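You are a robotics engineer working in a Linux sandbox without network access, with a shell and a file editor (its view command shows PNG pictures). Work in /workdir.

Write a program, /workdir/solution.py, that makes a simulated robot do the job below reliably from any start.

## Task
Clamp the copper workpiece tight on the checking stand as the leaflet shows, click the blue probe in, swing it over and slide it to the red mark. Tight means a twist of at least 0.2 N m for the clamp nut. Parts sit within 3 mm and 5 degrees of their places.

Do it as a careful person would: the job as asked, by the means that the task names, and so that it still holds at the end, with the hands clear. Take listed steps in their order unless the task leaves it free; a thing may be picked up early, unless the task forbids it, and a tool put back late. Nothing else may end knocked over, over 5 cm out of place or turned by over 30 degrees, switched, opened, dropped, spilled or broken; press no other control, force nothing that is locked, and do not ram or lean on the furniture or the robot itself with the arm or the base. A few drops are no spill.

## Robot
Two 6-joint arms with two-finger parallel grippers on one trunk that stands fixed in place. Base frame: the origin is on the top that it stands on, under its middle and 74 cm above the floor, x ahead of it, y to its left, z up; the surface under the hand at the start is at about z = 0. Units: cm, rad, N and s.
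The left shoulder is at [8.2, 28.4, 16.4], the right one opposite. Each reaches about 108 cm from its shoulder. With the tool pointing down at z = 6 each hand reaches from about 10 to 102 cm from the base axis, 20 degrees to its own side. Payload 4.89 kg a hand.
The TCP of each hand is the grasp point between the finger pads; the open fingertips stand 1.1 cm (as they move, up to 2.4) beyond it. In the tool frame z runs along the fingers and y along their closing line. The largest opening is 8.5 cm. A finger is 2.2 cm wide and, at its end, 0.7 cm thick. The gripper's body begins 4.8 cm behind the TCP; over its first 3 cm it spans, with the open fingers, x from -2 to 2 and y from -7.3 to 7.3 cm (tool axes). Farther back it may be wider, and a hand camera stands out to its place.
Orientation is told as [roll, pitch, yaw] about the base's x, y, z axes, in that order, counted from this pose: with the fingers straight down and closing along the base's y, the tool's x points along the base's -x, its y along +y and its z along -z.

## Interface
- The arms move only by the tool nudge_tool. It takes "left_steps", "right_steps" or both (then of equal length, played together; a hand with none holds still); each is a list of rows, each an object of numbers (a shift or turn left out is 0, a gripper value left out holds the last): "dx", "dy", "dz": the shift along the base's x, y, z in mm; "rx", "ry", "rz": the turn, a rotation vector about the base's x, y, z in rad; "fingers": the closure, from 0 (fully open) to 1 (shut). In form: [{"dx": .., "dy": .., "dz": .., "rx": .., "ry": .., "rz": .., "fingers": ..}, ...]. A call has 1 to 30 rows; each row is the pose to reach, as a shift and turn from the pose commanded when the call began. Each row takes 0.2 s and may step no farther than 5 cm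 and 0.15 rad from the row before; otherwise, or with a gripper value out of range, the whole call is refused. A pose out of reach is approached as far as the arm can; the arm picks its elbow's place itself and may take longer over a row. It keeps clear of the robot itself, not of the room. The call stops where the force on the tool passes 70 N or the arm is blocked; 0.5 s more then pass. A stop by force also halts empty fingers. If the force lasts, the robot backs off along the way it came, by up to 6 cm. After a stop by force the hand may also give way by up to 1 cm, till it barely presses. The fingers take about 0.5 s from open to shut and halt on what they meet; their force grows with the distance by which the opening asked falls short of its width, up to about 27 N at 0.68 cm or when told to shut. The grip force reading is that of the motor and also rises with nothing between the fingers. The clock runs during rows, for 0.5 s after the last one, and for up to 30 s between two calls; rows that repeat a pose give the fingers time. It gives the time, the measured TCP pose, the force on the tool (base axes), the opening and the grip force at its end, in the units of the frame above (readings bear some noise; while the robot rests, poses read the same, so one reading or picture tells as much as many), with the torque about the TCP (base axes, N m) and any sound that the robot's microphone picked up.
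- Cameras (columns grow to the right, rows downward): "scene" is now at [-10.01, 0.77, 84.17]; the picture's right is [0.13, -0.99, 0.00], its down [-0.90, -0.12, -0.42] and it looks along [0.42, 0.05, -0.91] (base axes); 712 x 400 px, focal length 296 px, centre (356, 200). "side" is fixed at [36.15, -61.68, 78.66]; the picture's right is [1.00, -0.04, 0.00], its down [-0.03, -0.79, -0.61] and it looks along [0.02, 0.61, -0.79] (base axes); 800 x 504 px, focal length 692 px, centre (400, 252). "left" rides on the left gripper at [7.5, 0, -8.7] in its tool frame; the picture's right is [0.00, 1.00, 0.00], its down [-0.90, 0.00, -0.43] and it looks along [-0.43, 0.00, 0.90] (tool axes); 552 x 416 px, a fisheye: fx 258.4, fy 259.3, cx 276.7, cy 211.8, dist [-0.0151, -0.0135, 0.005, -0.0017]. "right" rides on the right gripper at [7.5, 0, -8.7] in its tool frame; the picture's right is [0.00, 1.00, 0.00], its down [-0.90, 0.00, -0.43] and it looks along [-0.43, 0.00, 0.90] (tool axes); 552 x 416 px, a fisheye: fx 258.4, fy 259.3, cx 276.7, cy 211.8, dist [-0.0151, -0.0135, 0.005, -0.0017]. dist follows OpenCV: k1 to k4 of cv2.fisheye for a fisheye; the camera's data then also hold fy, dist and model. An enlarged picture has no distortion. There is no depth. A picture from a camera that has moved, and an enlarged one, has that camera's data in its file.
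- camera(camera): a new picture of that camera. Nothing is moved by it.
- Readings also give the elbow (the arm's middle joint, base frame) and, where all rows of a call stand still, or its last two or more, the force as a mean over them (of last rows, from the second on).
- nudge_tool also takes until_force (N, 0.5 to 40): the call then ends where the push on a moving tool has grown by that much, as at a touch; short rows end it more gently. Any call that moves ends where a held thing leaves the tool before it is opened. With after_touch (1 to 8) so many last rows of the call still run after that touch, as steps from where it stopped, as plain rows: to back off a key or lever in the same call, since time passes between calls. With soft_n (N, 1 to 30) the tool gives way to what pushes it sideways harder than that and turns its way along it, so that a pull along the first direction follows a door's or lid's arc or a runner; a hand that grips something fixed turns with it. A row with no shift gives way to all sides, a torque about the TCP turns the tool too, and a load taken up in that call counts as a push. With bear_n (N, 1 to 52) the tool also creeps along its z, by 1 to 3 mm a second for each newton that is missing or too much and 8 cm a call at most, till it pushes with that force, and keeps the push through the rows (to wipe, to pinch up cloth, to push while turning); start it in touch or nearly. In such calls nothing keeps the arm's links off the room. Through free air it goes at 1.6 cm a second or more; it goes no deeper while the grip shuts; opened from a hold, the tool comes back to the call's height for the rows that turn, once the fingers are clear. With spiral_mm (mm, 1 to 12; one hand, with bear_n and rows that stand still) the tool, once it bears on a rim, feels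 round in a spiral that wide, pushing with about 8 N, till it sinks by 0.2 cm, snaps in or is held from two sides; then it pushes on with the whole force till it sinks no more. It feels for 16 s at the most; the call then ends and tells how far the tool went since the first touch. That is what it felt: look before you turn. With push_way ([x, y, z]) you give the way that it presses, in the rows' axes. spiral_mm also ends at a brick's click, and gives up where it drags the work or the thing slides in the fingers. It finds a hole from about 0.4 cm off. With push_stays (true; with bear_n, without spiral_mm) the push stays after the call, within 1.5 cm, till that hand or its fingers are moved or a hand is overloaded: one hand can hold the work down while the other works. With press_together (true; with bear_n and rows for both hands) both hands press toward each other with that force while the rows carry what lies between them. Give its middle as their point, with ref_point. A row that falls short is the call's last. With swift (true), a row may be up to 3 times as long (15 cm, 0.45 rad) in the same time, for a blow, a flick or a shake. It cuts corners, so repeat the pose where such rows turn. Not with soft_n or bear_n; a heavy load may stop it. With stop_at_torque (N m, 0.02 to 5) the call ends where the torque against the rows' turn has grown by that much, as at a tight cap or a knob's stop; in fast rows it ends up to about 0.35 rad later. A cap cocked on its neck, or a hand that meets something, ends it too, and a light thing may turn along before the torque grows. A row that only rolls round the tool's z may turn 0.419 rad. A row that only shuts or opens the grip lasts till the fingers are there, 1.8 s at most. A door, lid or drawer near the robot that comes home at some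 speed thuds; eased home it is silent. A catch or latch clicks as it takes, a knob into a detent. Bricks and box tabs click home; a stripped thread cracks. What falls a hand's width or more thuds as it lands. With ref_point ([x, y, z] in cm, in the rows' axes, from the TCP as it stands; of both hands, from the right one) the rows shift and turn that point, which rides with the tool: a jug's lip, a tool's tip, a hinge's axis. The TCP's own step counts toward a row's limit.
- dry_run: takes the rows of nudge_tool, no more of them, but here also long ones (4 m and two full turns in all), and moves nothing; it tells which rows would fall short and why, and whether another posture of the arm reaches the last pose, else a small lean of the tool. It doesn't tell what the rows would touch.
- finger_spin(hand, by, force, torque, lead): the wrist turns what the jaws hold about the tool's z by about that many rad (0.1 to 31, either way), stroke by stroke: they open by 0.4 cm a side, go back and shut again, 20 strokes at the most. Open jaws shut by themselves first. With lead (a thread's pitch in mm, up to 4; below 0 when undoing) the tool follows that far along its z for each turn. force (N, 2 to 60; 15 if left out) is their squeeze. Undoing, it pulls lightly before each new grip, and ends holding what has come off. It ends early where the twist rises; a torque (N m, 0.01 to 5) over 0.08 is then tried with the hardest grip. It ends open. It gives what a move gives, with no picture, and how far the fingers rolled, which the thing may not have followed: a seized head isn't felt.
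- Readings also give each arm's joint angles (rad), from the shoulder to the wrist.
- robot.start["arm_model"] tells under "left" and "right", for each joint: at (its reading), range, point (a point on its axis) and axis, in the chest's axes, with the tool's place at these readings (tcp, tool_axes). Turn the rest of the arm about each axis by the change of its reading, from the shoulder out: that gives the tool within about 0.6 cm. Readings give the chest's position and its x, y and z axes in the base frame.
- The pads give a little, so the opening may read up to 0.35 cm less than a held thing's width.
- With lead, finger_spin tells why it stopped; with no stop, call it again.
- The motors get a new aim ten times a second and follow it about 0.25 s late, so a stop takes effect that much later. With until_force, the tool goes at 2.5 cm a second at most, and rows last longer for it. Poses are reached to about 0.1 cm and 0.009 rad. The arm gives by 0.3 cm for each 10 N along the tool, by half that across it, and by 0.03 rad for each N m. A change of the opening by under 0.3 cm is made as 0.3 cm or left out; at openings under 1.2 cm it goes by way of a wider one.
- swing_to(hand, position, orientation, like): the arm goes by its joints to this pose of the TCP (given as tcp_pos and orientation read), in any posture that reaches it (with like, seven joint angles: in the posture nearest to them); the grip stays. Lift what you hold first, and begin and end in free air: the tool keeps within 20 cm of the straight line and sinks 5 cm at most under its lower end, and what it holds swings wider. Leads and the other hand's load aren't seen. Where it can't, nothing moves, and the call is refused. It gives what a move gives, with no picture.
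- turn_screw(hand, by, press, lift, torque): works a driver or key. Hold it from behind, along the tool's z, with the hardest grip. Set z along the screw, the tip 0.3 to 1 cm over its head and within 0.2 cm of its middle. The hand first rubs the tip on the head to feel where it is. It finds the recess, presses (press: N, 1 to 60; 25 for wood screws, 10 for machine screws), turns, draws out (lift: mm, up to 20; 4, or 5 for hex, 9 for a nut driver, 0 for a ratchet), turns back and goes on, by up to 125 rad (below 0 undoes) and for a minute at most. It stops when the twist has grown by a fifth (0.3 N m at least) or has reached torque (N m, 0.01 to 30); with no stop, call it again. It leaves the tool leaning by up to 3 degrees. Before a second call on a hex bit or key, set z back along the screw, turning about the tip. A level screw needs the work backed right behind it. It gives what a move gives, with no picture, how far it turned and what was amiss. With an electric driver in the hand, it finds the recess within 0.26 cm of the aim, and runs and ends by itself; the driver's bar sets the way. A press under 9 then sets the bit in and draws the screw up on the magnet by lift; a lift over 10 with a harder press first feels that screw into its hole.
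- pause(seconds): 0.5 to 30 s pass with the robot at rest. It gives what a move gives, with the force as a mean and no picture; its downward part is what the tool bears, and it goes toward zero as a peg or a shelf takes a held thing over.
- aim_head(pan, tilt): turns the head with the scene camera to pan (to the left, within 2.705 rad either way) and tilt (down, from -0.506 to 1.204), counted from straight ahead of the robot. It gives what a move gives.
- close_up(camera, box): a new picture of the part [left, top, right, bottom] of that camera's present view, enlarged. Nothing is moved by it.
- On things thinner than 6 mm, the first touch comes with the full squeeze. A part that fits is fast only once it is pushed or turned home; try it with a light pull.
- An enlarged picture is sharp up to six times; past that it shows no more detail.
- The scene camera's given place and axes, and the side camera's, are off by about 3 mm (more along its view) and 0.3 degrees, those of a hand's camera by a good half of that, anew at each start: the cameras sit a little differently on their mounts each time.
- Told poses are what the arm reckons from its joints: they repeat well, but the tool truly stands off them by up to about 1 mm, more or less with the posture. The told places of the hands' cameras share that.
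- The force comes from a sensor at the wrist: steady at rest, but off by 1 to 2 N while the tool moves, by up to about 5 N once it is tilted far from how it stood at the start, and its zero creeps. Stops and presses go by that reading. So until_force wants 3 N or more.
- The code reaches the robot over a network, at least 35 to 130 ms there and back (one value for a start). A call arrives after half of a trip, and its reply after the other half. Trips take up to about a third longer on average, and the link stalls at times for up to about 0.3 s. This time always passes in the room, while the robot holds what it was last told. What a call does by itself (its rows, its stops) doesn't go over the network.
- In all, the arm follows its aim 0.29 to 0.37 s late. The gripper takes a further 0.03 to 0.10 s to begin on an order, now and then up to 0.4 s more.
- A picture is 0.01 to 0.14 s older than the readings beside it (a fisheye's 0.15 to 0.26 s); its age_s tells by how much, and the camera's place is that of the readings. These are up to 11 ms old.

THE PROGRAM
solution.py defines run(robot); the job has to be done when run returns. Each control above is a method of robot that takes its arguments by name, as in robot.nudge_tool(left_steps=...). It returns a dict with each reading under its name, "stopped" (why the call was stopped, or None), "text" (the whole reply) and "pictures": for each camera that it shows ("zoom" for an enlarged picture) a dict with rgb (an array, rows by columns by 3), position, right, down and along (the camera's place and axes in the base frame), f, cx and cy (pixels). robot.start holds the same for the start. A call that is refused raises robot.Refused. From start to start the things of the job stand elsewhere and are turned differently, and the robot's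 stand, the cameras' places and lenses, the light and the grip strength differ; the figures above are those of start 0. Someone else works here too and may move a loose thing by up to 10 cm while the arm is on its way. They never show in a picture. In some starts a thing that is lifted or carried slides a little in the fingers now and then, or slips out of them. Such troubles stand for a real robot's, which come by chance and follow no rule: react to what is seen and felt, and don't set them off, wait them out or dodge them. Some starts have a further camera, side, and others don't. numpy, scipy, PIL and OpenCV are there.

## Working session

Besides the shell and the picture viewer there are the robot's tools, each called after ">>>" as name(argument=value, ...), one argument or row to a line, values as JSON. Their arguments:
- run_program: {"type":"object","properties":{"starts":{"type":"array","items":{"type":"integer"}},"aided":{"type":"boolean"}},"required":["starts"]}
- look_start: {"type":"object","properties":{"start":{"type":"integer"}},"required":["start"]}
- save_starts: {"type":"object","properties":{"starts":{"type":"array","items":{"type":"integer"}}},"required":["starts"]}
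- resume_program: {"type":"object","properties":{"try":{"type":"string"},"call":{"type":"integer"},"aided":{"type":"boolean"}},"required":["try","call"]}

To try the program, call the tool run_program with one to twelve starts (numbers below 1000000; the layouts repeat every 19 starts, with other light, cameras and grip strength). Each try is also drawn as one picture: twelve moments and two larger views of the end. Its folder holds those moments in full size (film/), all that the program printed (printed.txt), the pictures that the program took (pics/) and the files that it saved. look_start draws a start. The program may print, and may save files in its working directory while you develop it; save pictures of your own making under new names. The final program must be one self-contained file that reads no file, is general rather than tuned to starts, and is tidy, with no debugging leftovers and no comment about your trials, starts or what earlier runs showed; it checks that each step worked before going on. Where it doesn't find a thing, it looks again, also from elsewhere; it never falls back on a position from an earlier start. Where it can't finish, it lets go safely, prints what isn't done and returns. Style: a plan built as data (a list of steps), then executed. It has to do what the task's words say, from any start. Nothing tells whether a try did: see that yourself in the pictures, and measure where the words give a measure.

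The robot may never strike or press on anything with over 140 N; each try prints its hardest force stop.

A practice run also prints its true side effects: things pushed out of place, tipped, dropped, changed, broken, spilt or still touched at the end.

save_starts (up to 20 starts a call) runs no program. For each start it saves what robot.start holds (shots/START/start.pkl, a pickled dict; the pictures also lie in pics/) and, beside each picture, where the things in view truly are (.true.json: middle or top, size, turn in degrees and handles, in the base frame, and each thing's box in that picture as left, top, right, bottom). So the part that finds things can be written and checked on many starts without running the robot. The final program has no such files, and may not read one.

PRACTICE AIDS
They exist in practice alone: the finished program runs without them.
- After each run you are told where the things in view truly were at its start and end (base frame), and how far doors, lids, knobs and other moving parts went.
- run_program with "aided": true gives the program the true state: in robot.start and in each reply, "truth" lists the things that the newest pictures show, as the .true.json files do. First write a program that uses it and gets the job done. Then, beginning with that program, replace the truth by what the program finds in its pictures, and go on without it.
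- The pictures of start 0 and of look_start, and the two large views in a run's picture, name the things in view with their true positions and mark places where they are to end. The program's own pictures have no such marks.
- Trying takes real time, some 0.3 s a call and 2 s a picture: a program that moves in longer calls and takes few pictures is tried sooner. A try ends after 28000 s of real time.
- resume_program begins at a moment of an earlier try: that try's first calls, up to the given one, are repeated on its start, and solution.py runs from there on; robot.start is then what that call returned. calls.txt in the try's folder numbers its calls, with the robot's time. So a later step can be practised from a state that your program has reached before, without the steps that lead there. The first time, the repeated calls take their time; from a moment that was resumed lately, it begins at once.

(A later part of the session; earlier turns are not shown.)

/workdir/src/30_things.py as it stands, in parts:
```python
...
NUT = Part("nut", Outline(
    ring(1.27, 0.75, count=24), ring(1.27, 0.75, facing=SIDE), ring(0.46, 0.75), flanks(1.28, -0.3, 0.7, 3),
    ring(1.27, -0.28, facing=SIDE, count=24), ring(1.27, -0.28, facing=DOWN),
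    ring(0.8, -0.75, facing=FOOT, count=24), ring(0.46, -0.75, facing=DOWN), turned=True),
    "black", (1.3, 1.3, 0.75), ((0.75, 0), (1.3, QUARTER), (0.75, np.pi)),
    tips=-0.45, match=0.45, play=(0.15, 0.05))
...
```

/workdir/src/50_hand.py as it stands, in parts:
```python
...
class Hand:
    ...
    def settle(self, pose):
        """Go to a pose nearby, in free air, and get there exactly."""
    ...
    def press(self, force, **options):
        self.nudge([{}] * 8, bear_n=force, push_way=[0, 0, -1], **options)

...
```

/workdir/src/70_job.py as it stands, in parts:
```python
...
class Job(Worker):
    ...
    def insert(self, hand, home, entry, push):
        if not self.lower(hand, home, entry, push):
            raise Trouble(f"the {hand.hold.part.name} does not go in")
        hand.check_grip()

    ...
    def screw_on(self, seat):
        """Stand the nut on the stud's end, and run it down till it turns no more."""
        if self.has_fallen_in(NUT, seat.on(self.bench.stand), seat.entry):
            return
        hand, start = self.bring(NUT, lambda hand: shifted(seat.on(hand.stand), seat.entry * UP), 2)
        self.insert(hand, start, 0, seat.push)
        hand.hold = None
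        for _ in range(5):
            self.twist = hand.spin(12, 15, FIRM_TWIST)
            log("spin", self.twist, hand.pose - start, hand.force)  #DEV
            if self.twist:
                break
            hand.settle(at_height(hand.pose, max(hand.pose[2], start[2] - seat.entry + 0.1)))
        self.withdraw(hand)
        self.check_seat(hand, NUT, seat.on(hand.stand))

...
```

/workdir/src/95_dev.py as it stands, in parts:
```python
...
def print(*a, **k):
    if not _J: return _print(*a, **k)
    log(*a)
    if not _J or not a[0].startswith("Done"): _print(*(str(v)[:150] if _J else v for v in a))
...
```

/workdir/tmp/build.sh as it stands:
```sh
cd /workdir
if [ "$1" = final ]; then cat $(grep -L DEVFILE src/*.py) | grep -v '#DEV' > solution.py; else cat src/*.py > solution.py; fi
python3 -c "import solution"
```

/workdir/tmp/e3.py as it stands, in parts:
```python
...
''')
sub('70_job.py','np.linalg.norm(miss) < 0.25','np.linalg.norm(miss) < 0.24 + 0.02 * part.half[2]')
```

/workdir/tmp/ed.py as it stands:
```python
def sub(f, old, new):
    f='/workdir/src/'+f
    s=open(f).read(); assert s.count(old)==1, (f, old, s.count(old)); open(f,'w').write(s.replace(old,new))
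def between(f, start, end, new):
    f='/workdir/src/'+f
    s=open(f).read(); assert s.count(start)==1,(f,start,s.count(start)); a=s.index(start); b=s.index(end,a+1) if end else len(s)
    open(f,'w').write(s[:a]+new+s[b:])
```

```bash
cd /workdir && sed -n 42,63p runs/052_start311/log.txt | cut -c1-220; sed -n 89,125p runs/052_start311/log.txt | grep -v "no approach" | cut -c1-200; sed -n 268,277p runs/052_start311/calls.txt | cut -c1-200; cat tmp/ds.py | head -60
```

```text
[203 348] touch [-0.02  0.01  0.12 -0.   -0.  ] [0.8 0.2 0.9] True
[204 350] press [-0.02  0.02  0.1  -0.   -0.  ] [2.4 2.1 5.1] False
[209 354] seated washer 0.9 [-0.01  0.03  0.07  0.    0.  ]
[209 354] Done: put the washer on the stud.
[213 361] approach left [10.59 -1.29  2.68 -3.2   0.  ] room 0.68 cost 10.31 try 0
[215 362] examine nut 0.82 [ 9.98 -1.24  0.75  0.    0.  ] [0.09 0.01 0.   0.   0.  ] []
[223 378] gripped [10.7  -1.26  2.66 -3.2  -0.  ] [ 0.02  0.02 -0.02  0.   -0.  ] 2.6 [-0.3 -1.3  0.4] [39.6, 0.1]
[226 381] hold nut [ 0.72  0.   -1.91  0.    0.  ] sunk 0.85 [ 0.07  0.07 -0.08  0.    0.  ] askew 0.85 [ 0.    0.06 -0.01  0.    0.03] False
[230 394] approach left [17.59 -1.32  3.04 -1.03 -0.  ] room 1.01 cost 0.34 try 0
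[232 395] hold nut [ 0.79  0.   -1.99  0.    0.  ] sunk 0.71 [-0.08 -0.02  0.04  0.   -0.  ] askew 0.7 [-0.07 -0.02  0.04  0.   -0.01] False
[238 406] touch [ 0.05 -0.02 -0.04 -0.    0.  ] [0. 0. 1.] True
[239 409] press [ 0.05 -0.02 -0.04 -0.    0.  ] [0.1 0.5 1.5] False
[239 409] set down [18.05 -2.02  0.71 -1.03  0.  ] [ 0.2 -0.9  1.2]
[249 418] examine nut 1.06 [18.02 -2.07  0.75  0.    0.  ] [-0.04 -0.05  0.    1.03  0.  ] []
[257 433] gripped [17.96 -2.    2.66 -1.    0.  ] [-0.06  0.07 -0.02 -0.    0.  ] 2.6 [-0.5 -1.   1.1] [39.7, 0.0]
[260 436] hold nut [ 0.1   0.   -1.91  0.   -0.  ] sunk 0.64 [-0.01 -0.04 -0.01  0.   -0.  ] askew 0.61 [-0.01 -0.05  0.01  0.    0.04] False
[263 443] approach left [32.9  -3.86  6.95 -1.    0.  ] room 1.59 cost 0.01 try 0
[265 444] hold nut [ 0.08 -0.   -1.92  0.   -0.  ] sunk 0.73 [ 0.01 -0.06 -0.03  0.   -0.  ] askew 0.59 [ 0.02 -0.07 -0.02  0.    0.04] False
[271 454] touch [ 0.05 -0.   -0.04 -0.   -0.  ] [-0.2 -0.3  1. ] True
[272 456] press [ 0.05  0.01 -0.04 -0.   -0.01] [2.5 0.5 2.7] False
[275 479] spin text ['fingers rolled: 2.443', 'strokes: 2', 'stopped: the grip shut on nothing']
[275 479] spin 0.0 [ 0.01  0.13 -0.    0.7  -0.  ] [ 0.1 -1.4  0.7]
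[370 613] hold nut [-0.37 -0.   -2.27  0.    0.78] sunk 0.85 [ 0.09 -0.04 -0.04  0.   -0.  ] askew 0.84 [ 0.11 -0.04 -0.06  0.   -0.  ] False
[376 624] touch [-0.04 -0.    0.05  0.   -0.  ] [-0.1 -0.1  1.3] True
[377 627] press [-0.04 -0.    0.05  0.   -0.  ] [0.  0.  1.1] False
[377 627] set down [ 19.96 -12.     0.8    0.03  -0.  ] [ 4.4 -2.   1.8]
[383 634] approach right [ 19.96 -12.     2.68   0.     0.  ] room 0.68 cost 0.74 try 0
[385 636] examine nut 1.0 [ 19.89 -12.03   0.75   0.     0.  ] [-0.07 -0.03  0.   -0.03  0.  ] []
[393 650] gripped [ 19.86 -11.98   2.66   0.    -0.  ] [-0.03  0.05 -0.02  0.   -0.  ] 2.6 [ 0.5 -1.1  0.6] [32.2, 39.6]
[396 653] hold nut [ 0.02 -0.   -1.91  0.    0.  ] sunk 0.71 [-0.04 -0.06  0.01  0.    0.  ] askew 0.65 [-0.05 -0.05  0.03  0.    0.04] False
[399 660] approach right [33.01 -3.96  6.93  0.   -0.  ] room 1.32 cost 0.09 try 0
[401 661] hold nut [-0.02 -0.   -1.9   0.    0.  ] sunk 0.68 [-0.02 -0.06  0.01  0.    0.  ] askew 0.65 [-0.03 -0.05  0.03  0.    0.04] False
[407 672] touch [0.   0.04 0.02 0.   0.  ] [0.2 0.7 1.4] True
[408 674] press [0.   0.04 0.01 0.   0.  ] [-0.8 -0.7  6.6] False
[411 725] spin text ['fingers rolled: 12.008', 'strokes: 6']
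[411 725] spin 0.0 [-0.05  0.05 -0.11  0.57 -0.01] [ 0.7 -1.3  0. ]
[412 766] spin text ['fingers rolled: 12.008', 'strokes: 5']
[412 766] spin 0.0 [-0.01  0.01 -0.37 -2.    0.  ] [ 0.5 -1.3 -0.1]
[413 826] spin text ['fingers rolled: 12.008', 'strokes: 6']
[413 826] spin 0.0 [ 0.04  0.08 -0.7  -1.44 -0.  ] [ 0.4 -1.4  0. ]
[418 890] spin text ['fingers rolled: 5.149', 'strokes: 7', 'stopped: it turns too hard, or the strokes slip, at about 0.34 N m']
[418 890] spin 0.34 [ 0.02  0.03 -0.49  2.53  0.01] [ 0.4 -1.7  0.4]
[421 892] seated nut 0.95 [ 0.03 -0.05  0.09  0.    0.  ]
[421 892] Done: screw the nut on.
[425 898] approach right [33.   -3.96  6.15  1.2   0.  ] room 0.89 cost 0.86 try 0
[430 913] spin text ['fingers rolled: 2.496', 'strokes: 2']
[435 935] spin text ['fingers rolled: 2.496', 'strokes: 2']
[440 966] spin text ['fingers rolled: 2.496', 'strokes: 3']
[445 983] spin text ['fingers rolled: 0.0', 'strokes: 2', 'stopped: the twist at the wrist rose to the torque asked for']
[445 983] tighten 0.34 [33.1  -3.89  6.24 -1.09  0.  ] [ 0.4 -1.6 -0.1]
[448 985] seated nut 0.88 [0.01 0.03 0.06 0.   0.  ]
[448 985] Done: tighten the nut.
[452 991] approach right [ 26.92 -23.18  11.89   0.2    0.  ] room 5.26 cost 0.1 try 0
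[454 992] examine probe 1.02 [ 27.03 -23.05   6.6    0.     0.  ] [0.11 0.13 0.   0.   0.  ] []
[462 1005] gripped [ 27.   -23.05  11.92   0.2   -0.  ] [-0.03  0.    0.03 -0.   -0.  ] 2.24 [ 0.3 -1.7  0.7] [32.3, 40.1]
[465 1008] hold probe [ 0.03 -0.   -5.32  0.    0.  ] sunk 0.71 [-0.07 -0.06  0.01  0.    0.  ] askew 0.69 [-0.07 -0.06  0.01  0.    0.  ] False
[468 1017] approach right [ 39.54 -16.67  15.11   0.19  -0.  ] room 4.01 cost 0.0 try 0
[470 1018] hold probe [-0.04 -0.   -5.31  0.    0.  ] sunk 0.75 [-0.01 -0.06  0.    0.   -0.  ] askew 0.75 [-0.01 -0.06  0.    0.   -0.  ] False
[472 1023] swing arm 0.98 [ 0.08 -0.01  0.    1.4   0.  ] 80.36
268 450.1 s nudge_tool
269 451.0 s nudge_tool
270 452.1 s pause
271 454.2 s nudge_tool
272 456.5 s nudge_tool
273 457.4 s nudge_tool
274 458.4 s nudge_tool
275 478.8 s finger_spin
276 480.9 s finger_spin
277 483.1 s finger_spin
import glob,json,cv2,numpy as np
def load(f):
    j=json.load(open(f[:-4]+'.json')); p={k:(np.array(v) if isinstance(v,list) else v) for k,v in j.items()}
    p['rgb']=cv2.imread(f)[...,::-1].copy(); p['file']=f; return p
def dataset():
    for d in sorted(glob.glob('/workdir/runs/02[67]_start*')):
        P=[load(f) for f in sorted(glob.glob(d+'/pics/*zoom.png'))]
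        T=json.load(open(d+'/truth.json'))
        w=[t for t in T if t['name']=='clamp washer'][0]['centre']
        stand=np.array([w[0]-11.5,w[1]-16.0,0,0,0])
        hand=P[7:]
        cal=[i for i in range(len(hand)) if hand[i]['position'][2]>34]
        yield dict(dir=d,n=int(d.split('start')[1]),truth=T,stand=stand,over=P[0],tiles=P[1:7],
           cal={'left':hand[cal[0]:cal[0]+4],'right':hand[cal[1]:cal[1]+4]},
           parts={'left':hand[cal[0]+4:cal[1]],'right':hand[cal[1]+5:]},swing=hand[cal[1]+4])
def draw(view,items,crop=None,scale=1):
    im=cv2.resize(view.picture['rgb'][...,::-1].copy(),None,fx=scale,fy=scale,interpolation=cv2.INTER_CUBIC)
    for o,p in items:
        px,n,s=(a[0] for a in view.trace(o,np.array(p,float)[None]))
        for q,m in zip(px[s],n[s]):
            q=(q+.5)*scale-.5; t=m[::-1]*[1,-1]*2
            cv2.line(im,tuple(int(v*16) for v in q-t),tuple(int(v*16) for v in q+t),(0,255,0),1,cv2.LINE_AA,4)
    return im
def rect(view,pose,x0,x1,y0,y1,z,res=.02,gridstep=1):
    import solution as S
    ys=np.arange(y1,y0,-res); xs=np.arange(x1,x0,-res)
    L=np.stack(np.broadcast_arrays(xs[:,None],ys[None],z),-1)
    im=view.sample(view.rgb,view.project(S.point_on(pose,L)))[...,::-1].clip(0,255).astype(np.uint8).copy()
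    for x in np.arange(np.ceil(x0),x1,gridstep):
        r=int(round((x1-x)/res)); im[r:r+1,::6]=(0,255,255); cv2.putText(im,'%g'%x,(0,r),0,.4,(0,255,255))
    for y in np.arange(np.ceil(y0),y1,gridstep):
        c=int(round((y1-y)/res)); im[::6,c:c+1]=(0,255,255); cv2.putText(im,'%g'%y,(c,12),0,.4,(0,255,255))
    return im
def notes(*pats):
    import pickle, solution as S
    for pat in pats:
        for f in sorted(glob.glob('/workdir/runs/'+pat+'/notes.pkl')):
            for n in pickle.load(open(f,'rb')):
                n['picture']['rgb']=cv2.imdecode(n['picture']['rgb'],1); n['view']=S.View(n['picture'],n['mount']); n['run']=f.split('/')[-2]
                if 'part' in n: n['part']=getattr(S,n['part'].upper())
                yield n
def sheet(ims,cols,size,f='/workdir/tmp/m.png'):
    ims=[cv2.resize(i,(size,size),interpolation=cv2.INTER_AREA) for i in ims]; ims+=[ims[0]*0]*(-len(ims)%cols)
    cv2.imwrite(f,np.vstack([np.hstack(ims[i:i+cols]) for i in range(0,len(ims),cols)]))
def label(im,t): cv2.putText(im,t,(4,24),0,.8,(0,255,255),2); return im
```

```bash
cd /workdir && cat > solution.py <<'E'
import numpy as np
def show(tag, r):
    t=[(x["name"],x["centre"],x["yaw"],x["tilt"]) for x in r.get("truth",[]) if "nut" in x["name"] or "washer" in x["name"]]
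    print(tag, r.get("left_tcp_pos"), r.get("left_orientation"), r.get("left_contact_force"), r.get("left_grip_width"), t)
def run(robot):
    show("start", robot.start)
    r=robot.pause(seconds=0.5); show("pause", r)
    r=robot.close_up(camera="left", box=[200,170,350,320]); show("pic", r)
    for k in range(3):
        r=robot.finger_spin(hand="left", by=1.2, force=15, torque=0.38, lead=1.25)
        print([l for l in r["text"].split("\n") if not l.startswith(("left", "right", "chest", "clock", "head"))])
        show("spin", r)
        r=robot.pause(seconds=0.5)
        r=robot.close_up(camera="left", box=[200,170,350,320]); show("pic", r)
E
```

```text
(no output)
```

>>> resume_program(
  try="052_start311",
  call=274,
  aided=true,
)

```text
start 311: the program ran to its end; ended at 499 s after 11 calls; force stops 0; side effects: none; picture: runs/053_start311/film.png
truly, at the start (base frame, cm): locating pin middle [25.8, 21.8, 1.5], turned -112.0 degrees; locating pin middle [44.2, 16.4, 1.5], turned 36.0 degrees; copper test workpiece middle [19.9, -13.2, 0.8], turned -49.0 degrees; clamp washer middle [44.5, 10.5, 2.1], turned -90.0 degrees; clamp nut middle [10.0, -1.2, 0.8], turned 76.0 degrees; gauging probe middle [27.0, -23.0, 6.6], turned -90.0 degrees; notebook middle [60.0, 35.0, 0.7], turned -84.0 degrees; swing arm middle [42.3, -15.3, 8.0], turned to 80.0 degrees (shut 0.0, open 80.0); probe slide middle [40.9, -16.8, 7.9], slid to 0.0 (shut 0.0, open 4.2); probe leaflet middle [58.2, 1.3, 13.3], turned -91.0 degrees
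truly, at the end (base frame, cm): locating pin middle [33.0, -10.3, 2.1], turned -114.0 degrees; locating pin middle [33.0, -0.7, 2.1], turned -34.0 degrees; copper test workpiece middle [32.9, -5.5, 2.8], turned -90.0 degrees; clamp washer middle [33.0, -3.9, 3.4], turned -158.0 degrees; clamp nut middle [33.0, -3.9, 5.0], turned -6.0 degrees; gauging probe middle [27.0, -23.0, 6.6], turned -90.0 degrees; swing arm middle [42.3, -15.3, 8.0], turned to 80.0 degrees (shut 0.0, open 80.0); probe slide middle [40.9, -16.8, 7.9], slid to 0.0 (shut 0.0, open 4.2); probe leaflet middle [58.2, 1.3, 13.3], turned -91.0 degrees; clogged element middle [41.0, -57.0, 2.8], turned -90.0 degrees; scrap tray middle [36.0, -45.8, 1.5], turned -90.0 degrees; new element middle [31.0, -57.0, 2.8], turned -90.0 degrees; filter leaflet middle [61.9, -72.0, 13.3], turned -90.0 degrees
truly, parts that move: swing arm turns from 0 (shut) to 80 (open) degrees: 80 at the start, 80 to 80 on the way, 80 at the end; probe slide slides from 0 (shut) to 42 (open) mm: 0 at the start, 0 to 0 on the way, 0 at the end
start [32.95, -3.83, 6.92] [0.002, 0.005, -0.998] [0.6, -1.6, -2.5] 2.6 [('clamp washer', [33.0, -3.9, 3.4], -158.0, 0), ('clamp nut', [33.0, -3.9, 5.0], -159.0, 0)]
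pause [32.95, -3.83, 6.92] [0.0, 0.007, -0.997] [0.5, -1.1, -2.4] 2.6 [('clamp washer', [33.0, -3.9, 3.4], -158.0, 0), ('clamp nut', [33.0, -3.9, 5.0], -159.0, 0)]
pic None None None None [('clamp washer', [33.0, -3.9, 3.4], -158.0, 0), ('clamp nut', [33.0, -3.9, 5.0], -159.0, 0)]
['fingers rolled: 1.204', 'strokes: 2']
spin [32.87, -3.86, 7.01] [0.0, 0.007, -2.205] [0.2, -1.4, 0.5] 3.87 [('clamp washer', [33.0, -3.9, 3.4], -158.0, 0), ('clamp nut', [33.0, -3.9, 5.0], 131.0, 0)]
pic None None None None [('clamp washer', [33.0, -3.9, 3.4], -158.0, 0), ('clamp nut', [33.0, -3.9, 5.0], 131.0, 0)]
['fingers rolled: 1.204', 'strokes: 2']
spin [32.99, -3.92, 7.06] [-0.007, 0.002, 2.88] [-0.4, -1.2, 0.6] 3.87 [('clamp washer', [33.0, -3.9, 3.4], -158.0, 0), ('clamp nut', [33.0, -3.9, 5.0], 63.0, 0)]
pic None None None None [('clamp washer', [33.0, -3.9, 3.4], -158.0, 0), ('clamp nut', [33.0, -3.9, 5.0], 63.0, 0)]
['fingers rolled: 1.204', 'strokes: 2']
spin [32.98, -3.93, 7.07] [-0.003, 0.0, -2.489] [-0.1, -0.9, 0.0] 3.85 [('clamp washer', [33.0, -3.9, 3.4], -158.0, 0), ('clamp nut', [33.0, -3.9, 5.0], -6.0, 0)]
pic None None None None [('clamp washer', [33.0, -3.9, 3.4], -158.0, 0), ('clamp nut', [33.0, -3.9, 5.0], -6.0, 0)]
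```

```bash
cd /workdir && sed -i -e 's/for k in range(3)/for k in range(1)/' -e 's/by=1.2/by=12/' solution.py
```

```text
(no output)
```

>>> resume_program(
  try="052_start311",
  call=274,
  aided=true,
)

```text
start 311: the program ran to its end; ended at 510 s after 5 calls; force stops 0; side effects: none; picture: runs/054_start311/film.png
truly, at the start (base frame, cm): locating pin middle [25.8, 21.8, 1.5], turned -112.0 degrees; locating pin middle [44.2, 16.4, 1.5], turned 36.0 degrees; copper test workpiece middle [19.9, -13.2, 0.8], turned -49.0 degrees; clamp washer middle [44.5, 10.5, 2.1], turned -90.0 degrees; clamp nut middle [10.0, -1.2, 0.8], turned 76.0 degrees; gauging probe middle [27.0, -23.0, 6.6], turned -90.0 degrees; notebook middle [60.0, 35.0, 0.7], turned -84.0 degrees; swing arm middle [42.3, -15.3, 8.0], turned to 80.0 degrees (shut 0.0, open 80.0); probe slide middle [40.9, -16.8, 7.9], slid to 0.0 (shut 0.0, open 4.2); probe leaflet middle [58.2, 1.3, 13.3], turned -91.0 degrees
truly, at the end (base frame, cm): locating pin middle [33.0, -10.3, 2.1], turned -114.0 degrees; locating pin middle [33.0, -0.7, 2.1], turned -34.0 degrees; copper test workpiece middle [32.9, -5.5, 2.8], turned -90.0 degrees; clamp washer middle [33.0, -3.9, 3.4], turned -158.0 degrees; clamp nut middle [33.0, -3.9, 4.8], turned -122.0 degrees; gauging probe middle [27.0, -23.0, 6.6], turned -90.0 degrees; swing arm middle [42.3, -15.3, 8.0], turned to 80.0 degrees (shut 0.0, open 80.0); probe slide middle [40.9, -16.8, 7.9], slid to 0.0 (shut 0.0, open 4.2); probe leaflet middle [58.2, 1.3, 13.3], turned -91.0 degrees; clogged element middle [41.0, -57.0, 2.8], turned -90.0 degrees; scrap tray middle [36.0, -45.8, 1.5], turned -90.0 degrees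; new element middle [31.0, -57.0, 2.8], turned -90.0 degrees; filter leaflet middle [61.9, -72.0, 13.3], turned -90.0 degrees
truly, parts that move: swing arm turns from 0 (shut) to 80 (open) degrees: 80 at the start, 80 to 80 on the way, 80 at the end; probe slide slides from 0 (shut) to 42 (open) mm: 0 at the start, 0 to 0 on the way, 0 at the end
start [32.95, -3.83, 6.92] [0.002, 0.005, -0.998] [0.6, -1.6, -2.5] 2.6 [('clamp washer', [33.0, -3.9, 3.4], -158.0, 0), ('clamp nut', [33.0, -3.9, 5.0], -159.0, 0)]
pause [32.95, -3.83, 6.92] [0.0, 0.007, -0.997] [0.5, -1.1, -2.4] 2.6 [('clamp washer', [33.0, -3.9, 3.4], -158.0, 0), ('clamp nut', [33.0, -3.9, 5.0], -159.0, 0)]
pic None None None None [('clamp washer', [33.0, -3.9, 3.4], -158.0, 0), ('clamp nut', [33.0, -3.9, 5.0], -159.0, 0)]
['fingers rolled: 12.008', 'strokes: 6']
spin [32.97, -3.93, 6.84] [0.01, 0.009, -0.43] [0.1, -1.3, 0.0] 3.87 [('clamp washer', [33.0, -3.9, 3.4], -158.0, 0), ('clamp nut', [33.0, -3.9, 4.8], -122.0, 0)]
pic None None None None [('clamp washer', [33.0, -3.9, 3.4], -158.0, 0), ('clamp nut', [33.0, -3.9, 4.8], -122.0, 0)]
```

```bash
cd /workdir && cat > solution.py <<'E'
import numpy as np
def show(tag, r):
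    t=[(x["name"],x["centre"],x["yaw"],x["tilt"]) for x in r.get("truth",[]) if "nut" in x["name"] or "washer" in x["name"]]
    print(tag, r.get("left_tcp_pos"), r.get("left_orientation"), r.get("left_contact_force"), r.get("left_grip_width"), t)
def run(robot):
    r=robot.finger_spin(hand="left", by=12, force=15, torque=0.38, lead=1.25)
    print([l for l in r["text"].split("\n") if not l.startswith(("left", "right", "chest", "clock", "head"))])
    show("spin", r)
E
sed -n 272,276p runs/052_start311/calls.txt; ls runs/052_start311/ runs/052_start311/film
```

```text
272 456.5 s nudge_tool
273 457.4 s nudge_tool
274 458.4 s nudge_tool
275 478.8 s finger_spin
276 480.9 s finger_spin
runs/052_start311/:
calls.txt
film
film.png
log.txt
notes.pkl
pics
printed.txt
solution.py

runs/052_start311/film:
00_0s.png
01_30s.png
02_65s.png
03_126s.png
04_180s.png
05_264s.png
06_367s.png
07_510s.png
08_674s.png
09_826s.png
10_987s.png
11_1118s.png
```

>>> resume_program(
  try="052_start311",
  call=274,
  aided=true,
)

```text
start 311: the program ran to its end; ended at 479 s after 1 calls; force stops 0; side effects: none; picture: runs/055_start311/film.png
truly, at the start (base frame, cm): locating pin middle [25.8, 21.8, 1.5], turned -112.0 degrees; locating pin middle [44.2, 16.4, 1.5], turned 36.0 degrees; copper test workpiece middle [19.9, -13.2, 0.8], turned -49.0 degrees; clamp washer middle [44.5, 10.5, 2.1], turned -90.0 degrees; clamp nut middle [10.0, -1.2, 0.8], turned 76.0 degrees; gauging probe middle [27.0, -23.0, 6.6], turned -90.0 degrees; notebook middle [60.0, 35.0, 0.7], turned -84.0 degrees; swing arm middle [42.3, -15.3, 8.0], turned to 80.0 degrees (shut 0.0, open 80.0); probe slide middle [40.9, -16.8, 7.9], slid to 0.0 (shut 0.0, open 4.2);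 probe leaflet middle [58.2, 1.3, 13.3], turned -91.0 degrees
truly, at the end (base frame, cm): locating pin middle [33.0, -10.3, 2.1], turned -114.0 degrees; locating pin middle [33.0, -0.7, 2.1], turned -34.0 degrees; copper test workpiece middle [32.9, -5.5, 2.8], turned -90.0 degrees; clamp washer middle [33.0, -3.9, 3.4], turned -158.0 degrees; clamp nut middle [21.3, -4.1, 1.3], turned -146.0 degrees; gauging probe middle [27.0, -23.0, 6.6], turned -90.0 degrees; swing arm middle [42.3, -15.3, 8.0], turned to 80.0 degrees (shut 0.0, open 80.0); probe slide middle [40.9, -16.8, 7.9], slid to 0.0 (shut 0.0, open 4.2); probe leaflet middle [58.2, 1.3, 13.3], turned -91.0 degrees; clogged element middle [41.0, -57.0, 2.8], turned -90.0 degrees; scrap tray middle [36.0, -45.8, 1.5], turned -90.0 degrees; new element middle [31.0, -57.0, 2.8], turned -90.0 degrees; filter leaflet middle [61.9, -72.0, 13.3], turned -90.0 degrees
truly, parts that move: swing arm turns from 0 (shut) to 80 (open) degrees: 80 at the start, 80 to 80 on the way, 80 at the end; probe slide slides from 0 (shut) to 42 (open) mm: 0 at the start, 0 to 0 on the way, 0 at the end
['fingers rolled: 2.443', 'strokes: 2', 'stopped: the grip shut on nothing']
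spin [32.9, -3.73, 6.96] [0.007, 0.003, -0.302] [0.1, -1.4, 0.7] 0.0 [('clamp washer', [33.0, -3.9, 3.4], -158.0, 0), ('clamp nut', [21.3, -4.1, 1.3], -146.0, 90)]
```

```bash
cd /workdir && ls runs/055_start311/film && python3 -c "
import cv2,glob
f=sorted(glob.glob('runs/055_start311/film/*'))
print(cv2.imread(f[0]).shape)"
```

```text
00_457s.png
01_457s.png
02_457s.png
03_457s.png
04_457s.png
05_457s.png
06_479s.png
07_479s.png
08_479s.png
09_479s.png
10_479s.png
11_479s.png
(400, 640, 3)
```

View /workdir/runs/055_start311/film.png

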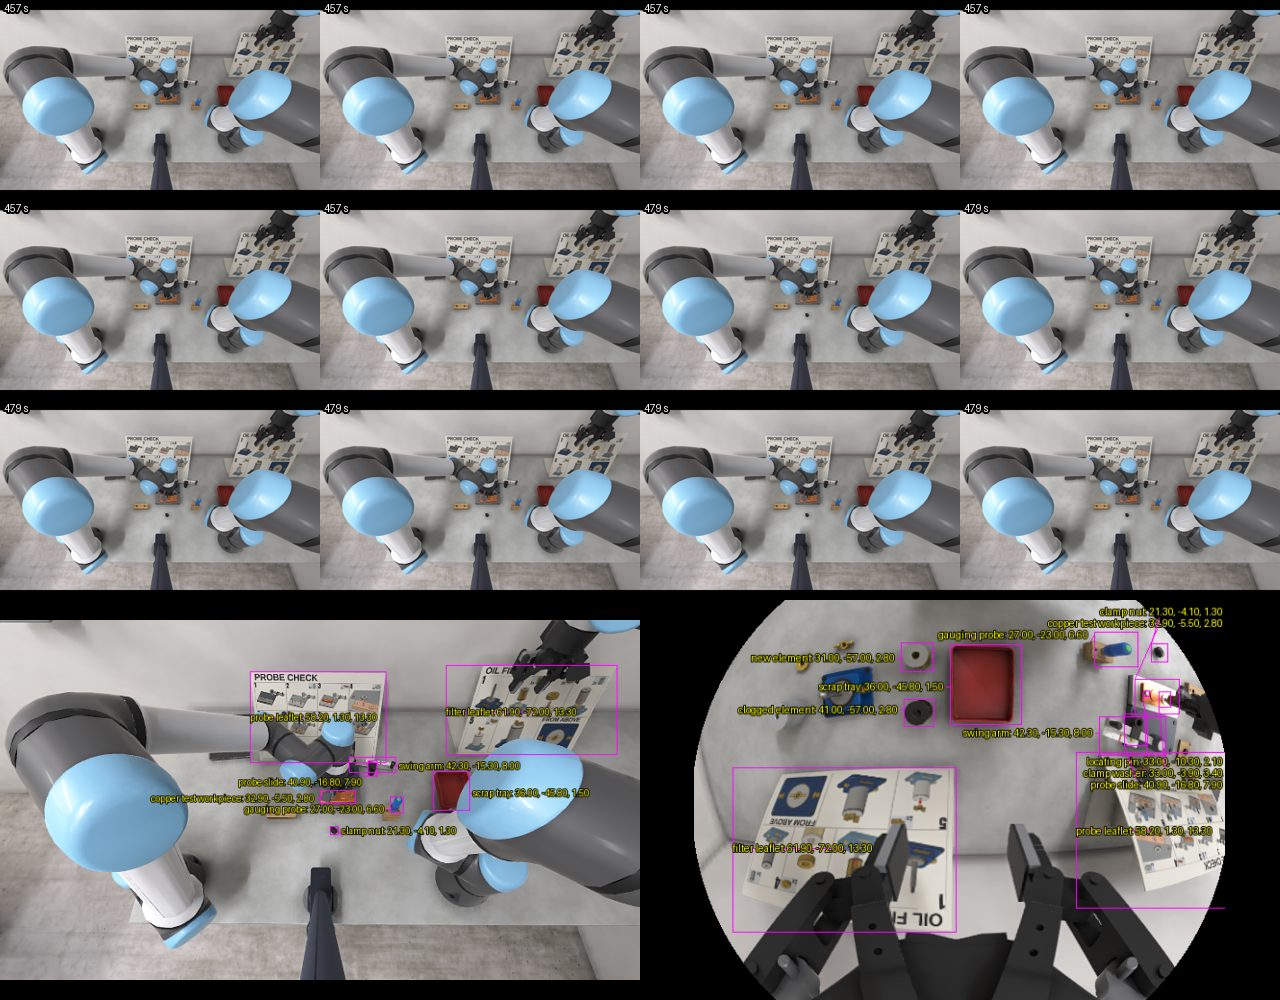

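```bash
cd /workdir && sed -i -e 's/by=12/by=2.44/' solution.py
```

```text
(no output)
```

>>> resume_program(
  try="052_start311",
  call=274,
  aided=true,
)

```text
start 311: the program ran to its end; ended at 466 s after 1 calls; force stops 0; side effects: none; picture: runs/056_start311/film.png
truly, at the start (base frame, cm): locating pin middle [25.8, 21.8, 1.5], turned -112.0 degrees; locating pin middle [44.2, 16.4, 1.5], turned 36.0 degrees; copper test workpiece middle [19.9, -13.2, 0.8], turned -49.0 degrees; clamp washer middle [44.5, 10.5, 2.1], turned -90.0 degrees; clamp nut middle [10.0, -1.2, 0.8], turned 76.0 degrees; gauging probe middle [27.0, -23.0, 6.6], turned -90.0 degrees; notebook middle [60.0, 35.0, 0.7], turned -84.0 degrees; swing arm middle [42.3, -15.3, 8.0], turned to 80.0 degrees (shut 0.0, open 80.0); probe slide middle [40.9, -16.8, 7.9], slid to 0.0 (shut 0.0, open 4.2); probe leaflet middle [58.2, 1.3, 13.3], turned -91.0 degrees
truly, at the end (base frame, cm): locating pin middle [33.0, -10.3, 2.1], turned -114.0 degrees; locating pin middle [33.0, -0.7, 2.1], turned -34.0 degrees; copper test workpiece middle [32.9, -5.5, 2.8], turned -90.0 degrees; clamp washer middle [33.0, -3.9, 3.4], turned -158.0 degrees; clamp nut middle [27.4, -1.4, 0.8], turned 50.0 degrees; gauging probe middle [27.0, -23.0, 6.6], turned -90.0 degrees; swing arm middle [42.3, -15.3, 8.0], turned to 80.0 degrees (shut 0.0, open 80.0); probe slide middle [40.9, -16.8, 7.9], slid to 0.0 (shut 0.0, open 4.2); probe leaflet middle [58.2, 1.3, 13.3], turned -91.0 degrees; clogged element middle [41.0, -57.0, 2.8], turned -90.0 degrees; scrap tray middle [36.0, -45.8, 1.5], turned -90.0 degrees; new element middle [31.0, -57.0, 2.8], turned -90.0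 degrees; filter leaflet middle [61.9, -72.0, 13.3], turned -90.0 degrees
truly, parts that move: swing arm turns from 0 (shut) to 80 (open) degrees: 80 at the start, 80 to 80 on the way, 80 at the end; probe slide slides from 0 (shut) to 42 (open) mm: 0 at the start, 0 to 0 on the way, 0 at the end
['fingers rolled: 2.443', 'strokes: 2']
spin [32.84, -3.7, 7.4] [-0.007, -0.005, 2.84] [0.1, -1.5, 0.6] 3.87 [('clamp washer', [33.0, -3.9, 3.4], -158.0, 0), ('clamp nut', [27.4, -1.4, 0.8], 50.0, 180)]
```

```bash
cd /workdir && cat > solution.py <<'E'
import numpy as np
def show(tag, r):
    t=[(x["centre"],x["yaw"],x["tilt"]) for x in r.get("truth",[]) if "nut" in x["name"]]
    print(tag, r.get("left_tcp_pos"), r.get("left_orientation"), r.get("left_contact_force"), r.get("left_moment"), r.get("left_grip_width"), r.get("stopped"), t)
def run(robot):
    show("start", robot.start)
    def tug():
        r=robot.nudge_tool(left_steps=[{"dz":0.5*k} for k in range(1,7)], until_force=5); show("tug", r)
        r=robot.pause(seconds=0.5); show("rest", r)
    yaw=-1.0
    for k in range(4):
        off=0.09*np.array([np.cos(yaw),np.sin(yaw),0])
        r=robot.nudge_tool(left_steps=[{"rz":-0.1*k} for k in range(0,5)]+[{"rz":-0.4}]*2, bear_n=5, push_way=[0,0,-1], ref_point=off.tolist())
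        show("turn", r); yaw-=0.4
        tug()
E
```

```text
(no output)
```

>>> resume_program(
  try="052_start311",
  call=274,
  aided=true,
)

```text
start 311: the program ran to its end; ended at 479 s after 12 calls; force stops 0; side effects: clamp nut is still touched; picture: runs/057_start311/film.png
truly, at the start (base frame, cm): locating pin middle [25.8, 21.8, 1.5], turned -112.0 degrees; locating pin middle [44.2, 16.4, 1.5], turned 36.0 degrees; copper test workpiece middle [19.9, -13.2, 0.8], turned -49.0 degrees; clamp washer middle [44.5, 10.5, 2.1], turned -90.0 degrees; clamp nut middle [10.0, -1.2, 0.8], turned 76.0 degrees; gauging probe middle [27.0, -23.0, 6.6], turned -90.0 degrees; notebook middle [60.0, 35.0, 0.7], turned -84.0 degrees; swing arm middle [42.3, -15.3, 8.0], turned to 80.0 degrees (shut 0.0, open 80.0); probe slide middle [40.9, -16.8, 7.9], slid to 0.0 (shut 0.0, open 4.2); probe leaflet middle [58.2, 1.3, 13.3], turned -91.0 degrees
truly, at the end (base frame, cm): locating pin middle [33.0, -10.3, 2.1], turned -114.0 degrees; locating pin middle [33.0, -0.7, 2.1], turned -34.0 degrees; copper test workpiece middle [32.9, -5.5, 2.8], turned -90.0 degrees; clamp washer middle [33.0, -3.9, 3.4], turned -158.0 degrees; clamp nut middle [33.0, -3.9, 5.0], turned 110.0 degrees; gauging probe middle [27.0, -23.0, 6.6], turned -90.0 degrees; swing arm middle [42.3, -15.3, 8.0], turned to 80.0 degrees (shut 0.0, open 80.0); probe slide middle [40.9, -16.8, 7.9], slid to 0.0 (shut 0.0, open 4.2); probe leaflet middle [58.2, 1.3, 13.3], turned -91.0 degrees; clogged element middle [41.0, -57.0, 2.8], turned -90.0 degrees; scrap tray middle [36.0, -45.8, 1.5], turned -90.0 degrees; new element middle [31.0, -57.0, 2.8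], turned -90.0 degrees; filter leaflet middle [61.9, -72.0, 13.3], turned -90.0 degrees
truly, parts that move: swing arm turns from 0 (shut) to 80 (open) degrees: 80 at the start, 80 to 80 on the way, 80 at the end; probe slide slides from 0 (shut) to 42 (open) mm: 0 at the start, 0 to 0 on the way, 0 at the end
start [32.95, -3.83, 6.92] [0.002, 0.005, -0.998] [0.6, -1.6, -2.5] [0.08, 0.04, -0.01] 2.6 None [([33.0, -3.9, 5.0], -159.0, 0)]
turn [32.97, -3.82, 6.91] [0.0, 0.005, -1.4] [-0.5, -0.2, 3.3] [0.11, 0.01, 0.06] 2.6 None [([33.0, -3.9, 5.0], 178.0, 0)]
tug [32.97, -3.82, 6.91] [0.0, 0.005, -1.4] [0.3, -1.5, -2.2] [0.14, -0.02, 0.04] 2.6 None [([33.0, -3.9, 5.0], 178.0, 0)]
rest [32.97, -3.82, 6.91] [0.0, 0.005, -1.4] [0.1, -1.3, -2.2] [0.13, -0.03, 0.04] 2.6 None [([33.0, -3.9, 5.0], 178.0, 0)]
turn [33.0, -3.82, 6.9] [0.0, 0.005, -1.801] [-0.6, -0.6, 3.3] [0.2, 0.02, 0.0] 2.6 None [([33.0, -3.9, 5.0], 155.0, 0)]
tug [33.0, -3.82, 6.9] [0.0, 0.005, -1.799] [-0.1, -0.8, 0.3] [0.17, 0.03, -0.01] 2.6 stopped in row 6 (left hand): the force on the tool changed by as much as was asked; the commanded pose now lies on the row's line, as far along as the tool got [([33.0, -3.9, 5.0], 155.0, 0)]
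rest [33.0, -3.82, 6.9] [0.0, 0.005, -1.799] [0.2, -1.2, 0.9] [0.18, 0.03, -0.01] 2.6 None [([33.0, -3.9, 5.0], 155.0, 0)]
turn [33.04, -3.85, 6.91] [0.0, 0.005, -2.195] [-0.4, 0.2, 6.2] [0.12, 0.07, 0.01] 2.6 None [([33.0, -3.9, 5.0], 132.0, 0)]
tug [33.04, -3.85, 6.91] [0.0, 0.005, -2.195] [1.0, -1.7, -2.1] [0.15, 0.06, 0.01] 2.6 None [([33.0, -3.9, 5.0], 132.0, 0)]
rest [33.04, -3.85, 6.91] [0.0, 0.005, -2.195] [0.7, -1.5, -2.0] [0.17, 0.04, 0.01] 2.6 None [([33.0, -3.9, 5.0], 132.0, 0)]
turn [33.06, -3.87, 6.9] [0.0, 0.005, -2.597] [-1.2, -0.1, 5.6] [0.19, -0.01, 0.03] 2.6 None [([33.0, -3.9, 5.0], 109.0, 0)]
tug [33.06, -3.87, 6.9] [0.0, 0.005, -2.597] [0.2, -1.4, -1.8] [0.11, -0.06, 0.01] 2.6 None [([33.0, -3.9, 5.0], 110.0, 0)]
rest [33.06, -3.87, 6.9] [0.0, 0.005, -2.597] [-0.2, -1.3, -2.2] [0.13, -0.1, 0.02] 2.6 None [([33.0, -3.9, 5.0], 110.0, 0)]
```

```bash
cd /workdir && cat > solution.py <<'E'
import numpy as np
def show(tag, r):
    t=[(x["centre"],x["yaw"],x["tilt"]) for x in r.get("truth",[]) if "nut" in x["name"]]
    print(tag, r.get("left_tcp_pos"), r.get("left_orientation"), r.get("left_contact_force"), r.get("left_moment"), r.get("left_grip_width"), r.get("stopped"), t)
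def run(robot):
    show("start", robot.start)
    r=robot.finger_spin(hand="left", by=2.44, force=15, torque=0.38, lead=1.25)
    print([l for l in r["text"].split("\n") if not l.startswith(("left", "right", "chest", "clock", "head"))])
    show("spin", r)
E
for d in runs/052_start*; do grep -B4 -m1 "spin text" $d/log.txt | grep -E "touch|press|hold" | cut -c1-130; grep -m1 "spin 0" $d/log.txt; done
```

```text
[237 406] hold nut [-0.02  0.   -1.84  0.    0.  ] sunk 0.68 [-0.01  0.03 -0.01  0.   -0.  ] askew 0.67 [-0.04  0.04  0.05  0.    
[243 417] touch [-0.03 -0.02  0.03 -0.   -0.01] [-0.1  0.   0.8] True
[244 419] press [-0.03 -0.02  0.03 -0.   -0.01] [-0.9  1.1  5.7] False
[246 471] spin 0.0 [ 0.04  0.   -0.24  0.58 -0.02] [ 0.6 -0.4 -0.1]
[281 464] hold nut [-0.    0.   -1.83  0.   -0.  ] sunk 0.64 [-0.01  0.02 -0.01  0.   -0.  ] askew 0.59 [-0.04  0.02  0.05  0.    
[287 475] touch [ 0.03  0.04  0.1   0.   -0.  ] [ 0.1 -0.4  1. ] True
[288 477] press [ 0.03  0.04  0.1   0.   -0.  ] [-0.8  1.2  6. ] False
[290 528] spin 0.0 [ 0.    0.02 -0.15  0.56  0.  ] [1.  0.9 0.4]
[265 444] hold nut [ 0.08 -0.   -1.92  0.   -0.  ] sunk 0.73 [ 0.01 -0.06 -0.03  0.   -0.  ] askew 0.59 [ 0.02 -0.07 -0.02  0.    
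[271 454] touch [ 0.05 -0.   -0.04 -0.   -0.  ] [-0.2 -0.3  1. ] True
[272 456] press [ 0.05  0.01 -0.04 -0.   -0.01] [2.5 0.5 2.7] False
[275 479] spin 0.0 [ 0.01  0.13 -0.    0.7  -0.  ] [ 0.1 -1.4  0.7]
[235 410] hold nut [-0.01 -0.   -1.89  0.    0.  ] sunk 0.71 [ 0.01 -0.05  0.    0.    0.  ] askew 0.63 [-0.03 -0.06  0.06  0.    
[241 421] touch [-0.01  0.07  0.03 -0.    0.  ] [ 0.3 -0.1  0.7] True
[242 424] press [-0.01  0.07  0.03 -0.    0.  ] [-0.2 -0.5  3.3] False
[245 477] spin 0.0 [-0.    0.09 -0.27  0.57  0.  ] [ 0.7 -0.2  0. ]
[274 456] hold nut [-0.    0.   -1.89  0.   -0.  ] sunk 0.74 [-0.06  0.02 -0.03  0.   -0.  ] askew 0.73 [-0.06  0.02 -0.03  0.   -
[280 467] touch [ 0.    0.03  0.01 -0.   -0.01] [-0.1 -0.2  1.2] True
[281 469] press [ 0.    0.02  0.01 -0.    0.  ] [-0.5  0.8  3.4] False
[284 522] spin 0.0 [ 0.05 -0.02 -0.18  0.57  0.01] [-0.2  0.   0.7]
[297 480] hold nut [-0.09 -0.   -1.89  0.    0.  ] sunk 0.56 [ 0.03 -0.05 -0.02  0.    0.  ] askew 0.67 [-0.01 -0.05  0.02  0.    
[303 490] touch [ 0.1  -0.07  0.17 -0.   -0.01] [ 0.3 -0.3 -0.4] True
[304 492] press [ 0.07 -0.06  0.11 -0.   -0.  ] [ 2.7 -2.1  3.5] False
[307 543] spin 0.0 [ 0.14  0.03 -0.08  0.56 -0.  ] [-0.6  0.3  0.2]
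[269 436] hold nut [-0.01  0.   -1.94  0.   -0.  ] sunk 0.72 [-0.01  0.01  0.01  0.   -0.  ] askew 0.61 [-0.03  0.    0.04  0.    
[275 446] touch [-0.03  0.05  0.02 -0.   -0.  ] [-0.1  0.6  0.6] True
[276 449] press [-0.03  0.04  0.02 -0.   -0.  ] [-0.9  4.5  3.6] False
[279 492] spin 0.0 [ 0.1  -0.08 -0.25 -2.58 -0.01] [-0.1  0.7  0.8]
[258 444] hold nut [-0.04 -0.   -1.87  0.    0.  ] sunk 0.58 [-0.06 -0.01  0.01  0.    0.  ] askew 0.61 [-0.12 -0.01  0.09  0.    
[264 455] touch [0.08 0.04 0.04 0.   0.  ] [2.7 0.6 0.3] True
[265 457] press [0.08 0.04 0.04 0.   0.  ] [2.3 1.4 2.9] False
[268 511] spin 0.0 [ 0.14  0.1  -0.28  0.58  0.  ] [ 1.1  0.  -0.3]
[286 499] hold nut [-0.03  0.   -1.92  0.    0.01] sunk 0.76 [-0.01  0.07  0.01  0.   -0.  ] askew 0.67 [-0.02  0.08  0.04  0.    
[292 511] touch [ 0.04 -0.    0.02  0.   -0.  ] [ 0.6 -0.4  1.4] True
[293 513] press [ 0.04 -0.    0.02  0.   -0.  ] [-0.3  0.7  3.6] False
[295 557] spin 0.0 [-0.01  0.01 -0.27 -2.57  0.01] [-0.3  0.3  0.2]
[225 371] hold nut [-0.09 -0.   -1.89  0.    0.  ] sunk 0.59 [-0.02 -0.02 -0.03  0.    0.  ] askew 0.64 [-0.06 -0.02  0.05  0.    
[231 383] touch [ 0.04  0.04 -0.   -0.   -0.  ] [ 1.1 -1.1  0.1] True
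[232 385] press [ 0.04  0.04 -0.01 -0.   -0.  ] [ 2.9 -0.1  4.4] False
[234 439] spin 0.0 [ 0.07  0.08 -0.23  0.57  0.01] [-0.4  0.3  0.4]
[237 388] hold nut [-0.02  0.   -1.9   0.    0.01] sunk 0.71 [-0.03  0.06  0.02  0.   -0.  ] askew 0.68 [-0.05  0.06  0.06  0.    
[243 399] touch [-0.03 -0.06  0.05 -0.   -0.  ] [ 0.3 -0.8  1.1] True
[244 401] press [-0.03 -0.06  0.05 -0.   -0.  ] [-0.4  0.1  3.4] False
[246 444] spin 0.0 [-0.05 -0.04 -0.26 -2.57 -0.  ] [ 0.4 -0.3 -0.1]
[276 461] hold nut [ 0.01  0.   -1.88  0.   -0.  ] sunk 0.68 [-0.02  0.04 -0.02  0.    0.  ] askew 0.66 [-0.05  0.04  0.02  0.    
[282 472] touch [-0.04 -0.05  0.05 -0.01 -0.01] [-0.1 -0.4  1.5] True
[283 474] press [-0.04 -0.05  0.05 -0.01 -0.01] [-0.7 -4.2  4. ] False
[285 526] spin 0.0 [ 0.   -0.05 -0.22  0.58 -0.  ] [ 0.7 -0.1  0.4]
```

>>> resume_program(
  try="052_start311",
  call=272,
  aided=true,
)

```text
start 311: the program ran to its end; ended at 465 s after 1 calls; force stops 0; side effects: none; picture: runs/058_start311/film.png
truly, at the start (base frame, cm): locating pin middle [25.8, 21.8, 1.5], turned -112.0 degrees; locating pin middle [44.2, 16.4, 1.5], turned 36.0 degrees; copper test workpiece middle [19.9, -13.2, 0.8], turned -49.0 degrees; clamp washer middle [44.5, 10.5, 2.1], turned -90.0 degrees; clamp nut middle [10.0, -1.2, 0.8], turned 76.0 degrees; gauging probe middle [27.0, -23.0, 6.6], turned -90.0 degrees; notebook middle [60.0, 35.0, 0.7], turned -84.0 degrees; swing arm middle [42.3, -15.3, 8.0], turned to 80.0 degrees (shut 0.0, open 80.0); probe slide middle [40.9, -16.8, 7.9], slid to 0.0 (shut 0.0, open 4.2); probe leaflet middle [58.2, 1.3, 13.3], turned -91.0 degrees
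truly, at the end (base frame, cm): locating pin middle [33.0, -10.3, 2.1], turned -114.0 degrees; locating pin middle [33.0, -0.7, 2.1], turned -34.0 degrees; copper test workpiece middle [32.9, -5.5, 2.8], turned -90.0 degrees; clamp washer middle [33.0, -3.9, 3.4], turned -158.0 degrees; clamp nut middle [33.0, -3.9, 5.0], turned 61.0 degrees; gauging probe middle [27.0, -23.0, 6.6], turned -90.0 degrees; swing arm middle [42.3, -15.3, 8.0], turned to 80.0 degrees (shut 0.0, open 80.0); probe slide middle [40.9, -16.8, 7.9], slid to 0.0 (shut 0.0, open 4.2); probe leaflet middle [58.2, 1.3, 13.3], turned -91.0 degrees; clogged element middle [41.0, -57.0, 2.8], turned -90.0 degrees; scrap tray middle [36.0, -45.8, 1.5], turned -90.0 degrees; new element middle [31.0, -57.0, 2.8], turned -90.0 degrees; filter leaflet middle [61.9, -72.0, 13.3], turned -90.0 degrees
truly, parts that move: swing arm turns from 0 (shut) to 80 (open) degrees: 80 at the start, 80 to 80 on the way, 80 at the end; probe slide slides from 0 (shut) to 42 (open) mm: 0 at the start, 0 to 0 on the way, 0 at the end
start [32.94, -3.82, 6.91] [0.0, 0.0, -1.005] [2.9, -0.7, 2.6] [0.12, 0.0, -0.01] 2.6 None [([33.0, -3.9, 5.0], -160.0, 0)]
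['fingers rolled: 2.443', 'strokes: 2']
spin [32.96, -3.83, 6.76] [-0.003, 0.002, 2.84] [0.2, -1.2, 0.6] [0.17, 0.03, 0.0] 3.87 None [([33.0, -3.9, 5.0], 61.0, 0)]
```

```bash
cd /workdir && python3 - <<'E'
import sys; sys.path.insert(0,'tmp')
from ed import *
sub('70_job.py','''        self.insert(hand, start, 0, seat.push)
        hand.hold = None
''','''        self.insert(hand, start, 0, seat.push)
        hand.press(seat.push)
        hand.hold = None
''')
sub('70_job.py','''            if self.twist:
                break
            hand.settle(at_height''','''            if self.twist or hand.width < NUT.half[1]:
                break
            hand.settle(at_height''')
sub('70_job.py','"""Stand the nut on the stud\'s end, and run it down till it turns no more."""','"""Press the nut on the stud\'s end, and run it down till it turns no more."""')
E
sh tmp/build.sh
```

```text
(no output)
```

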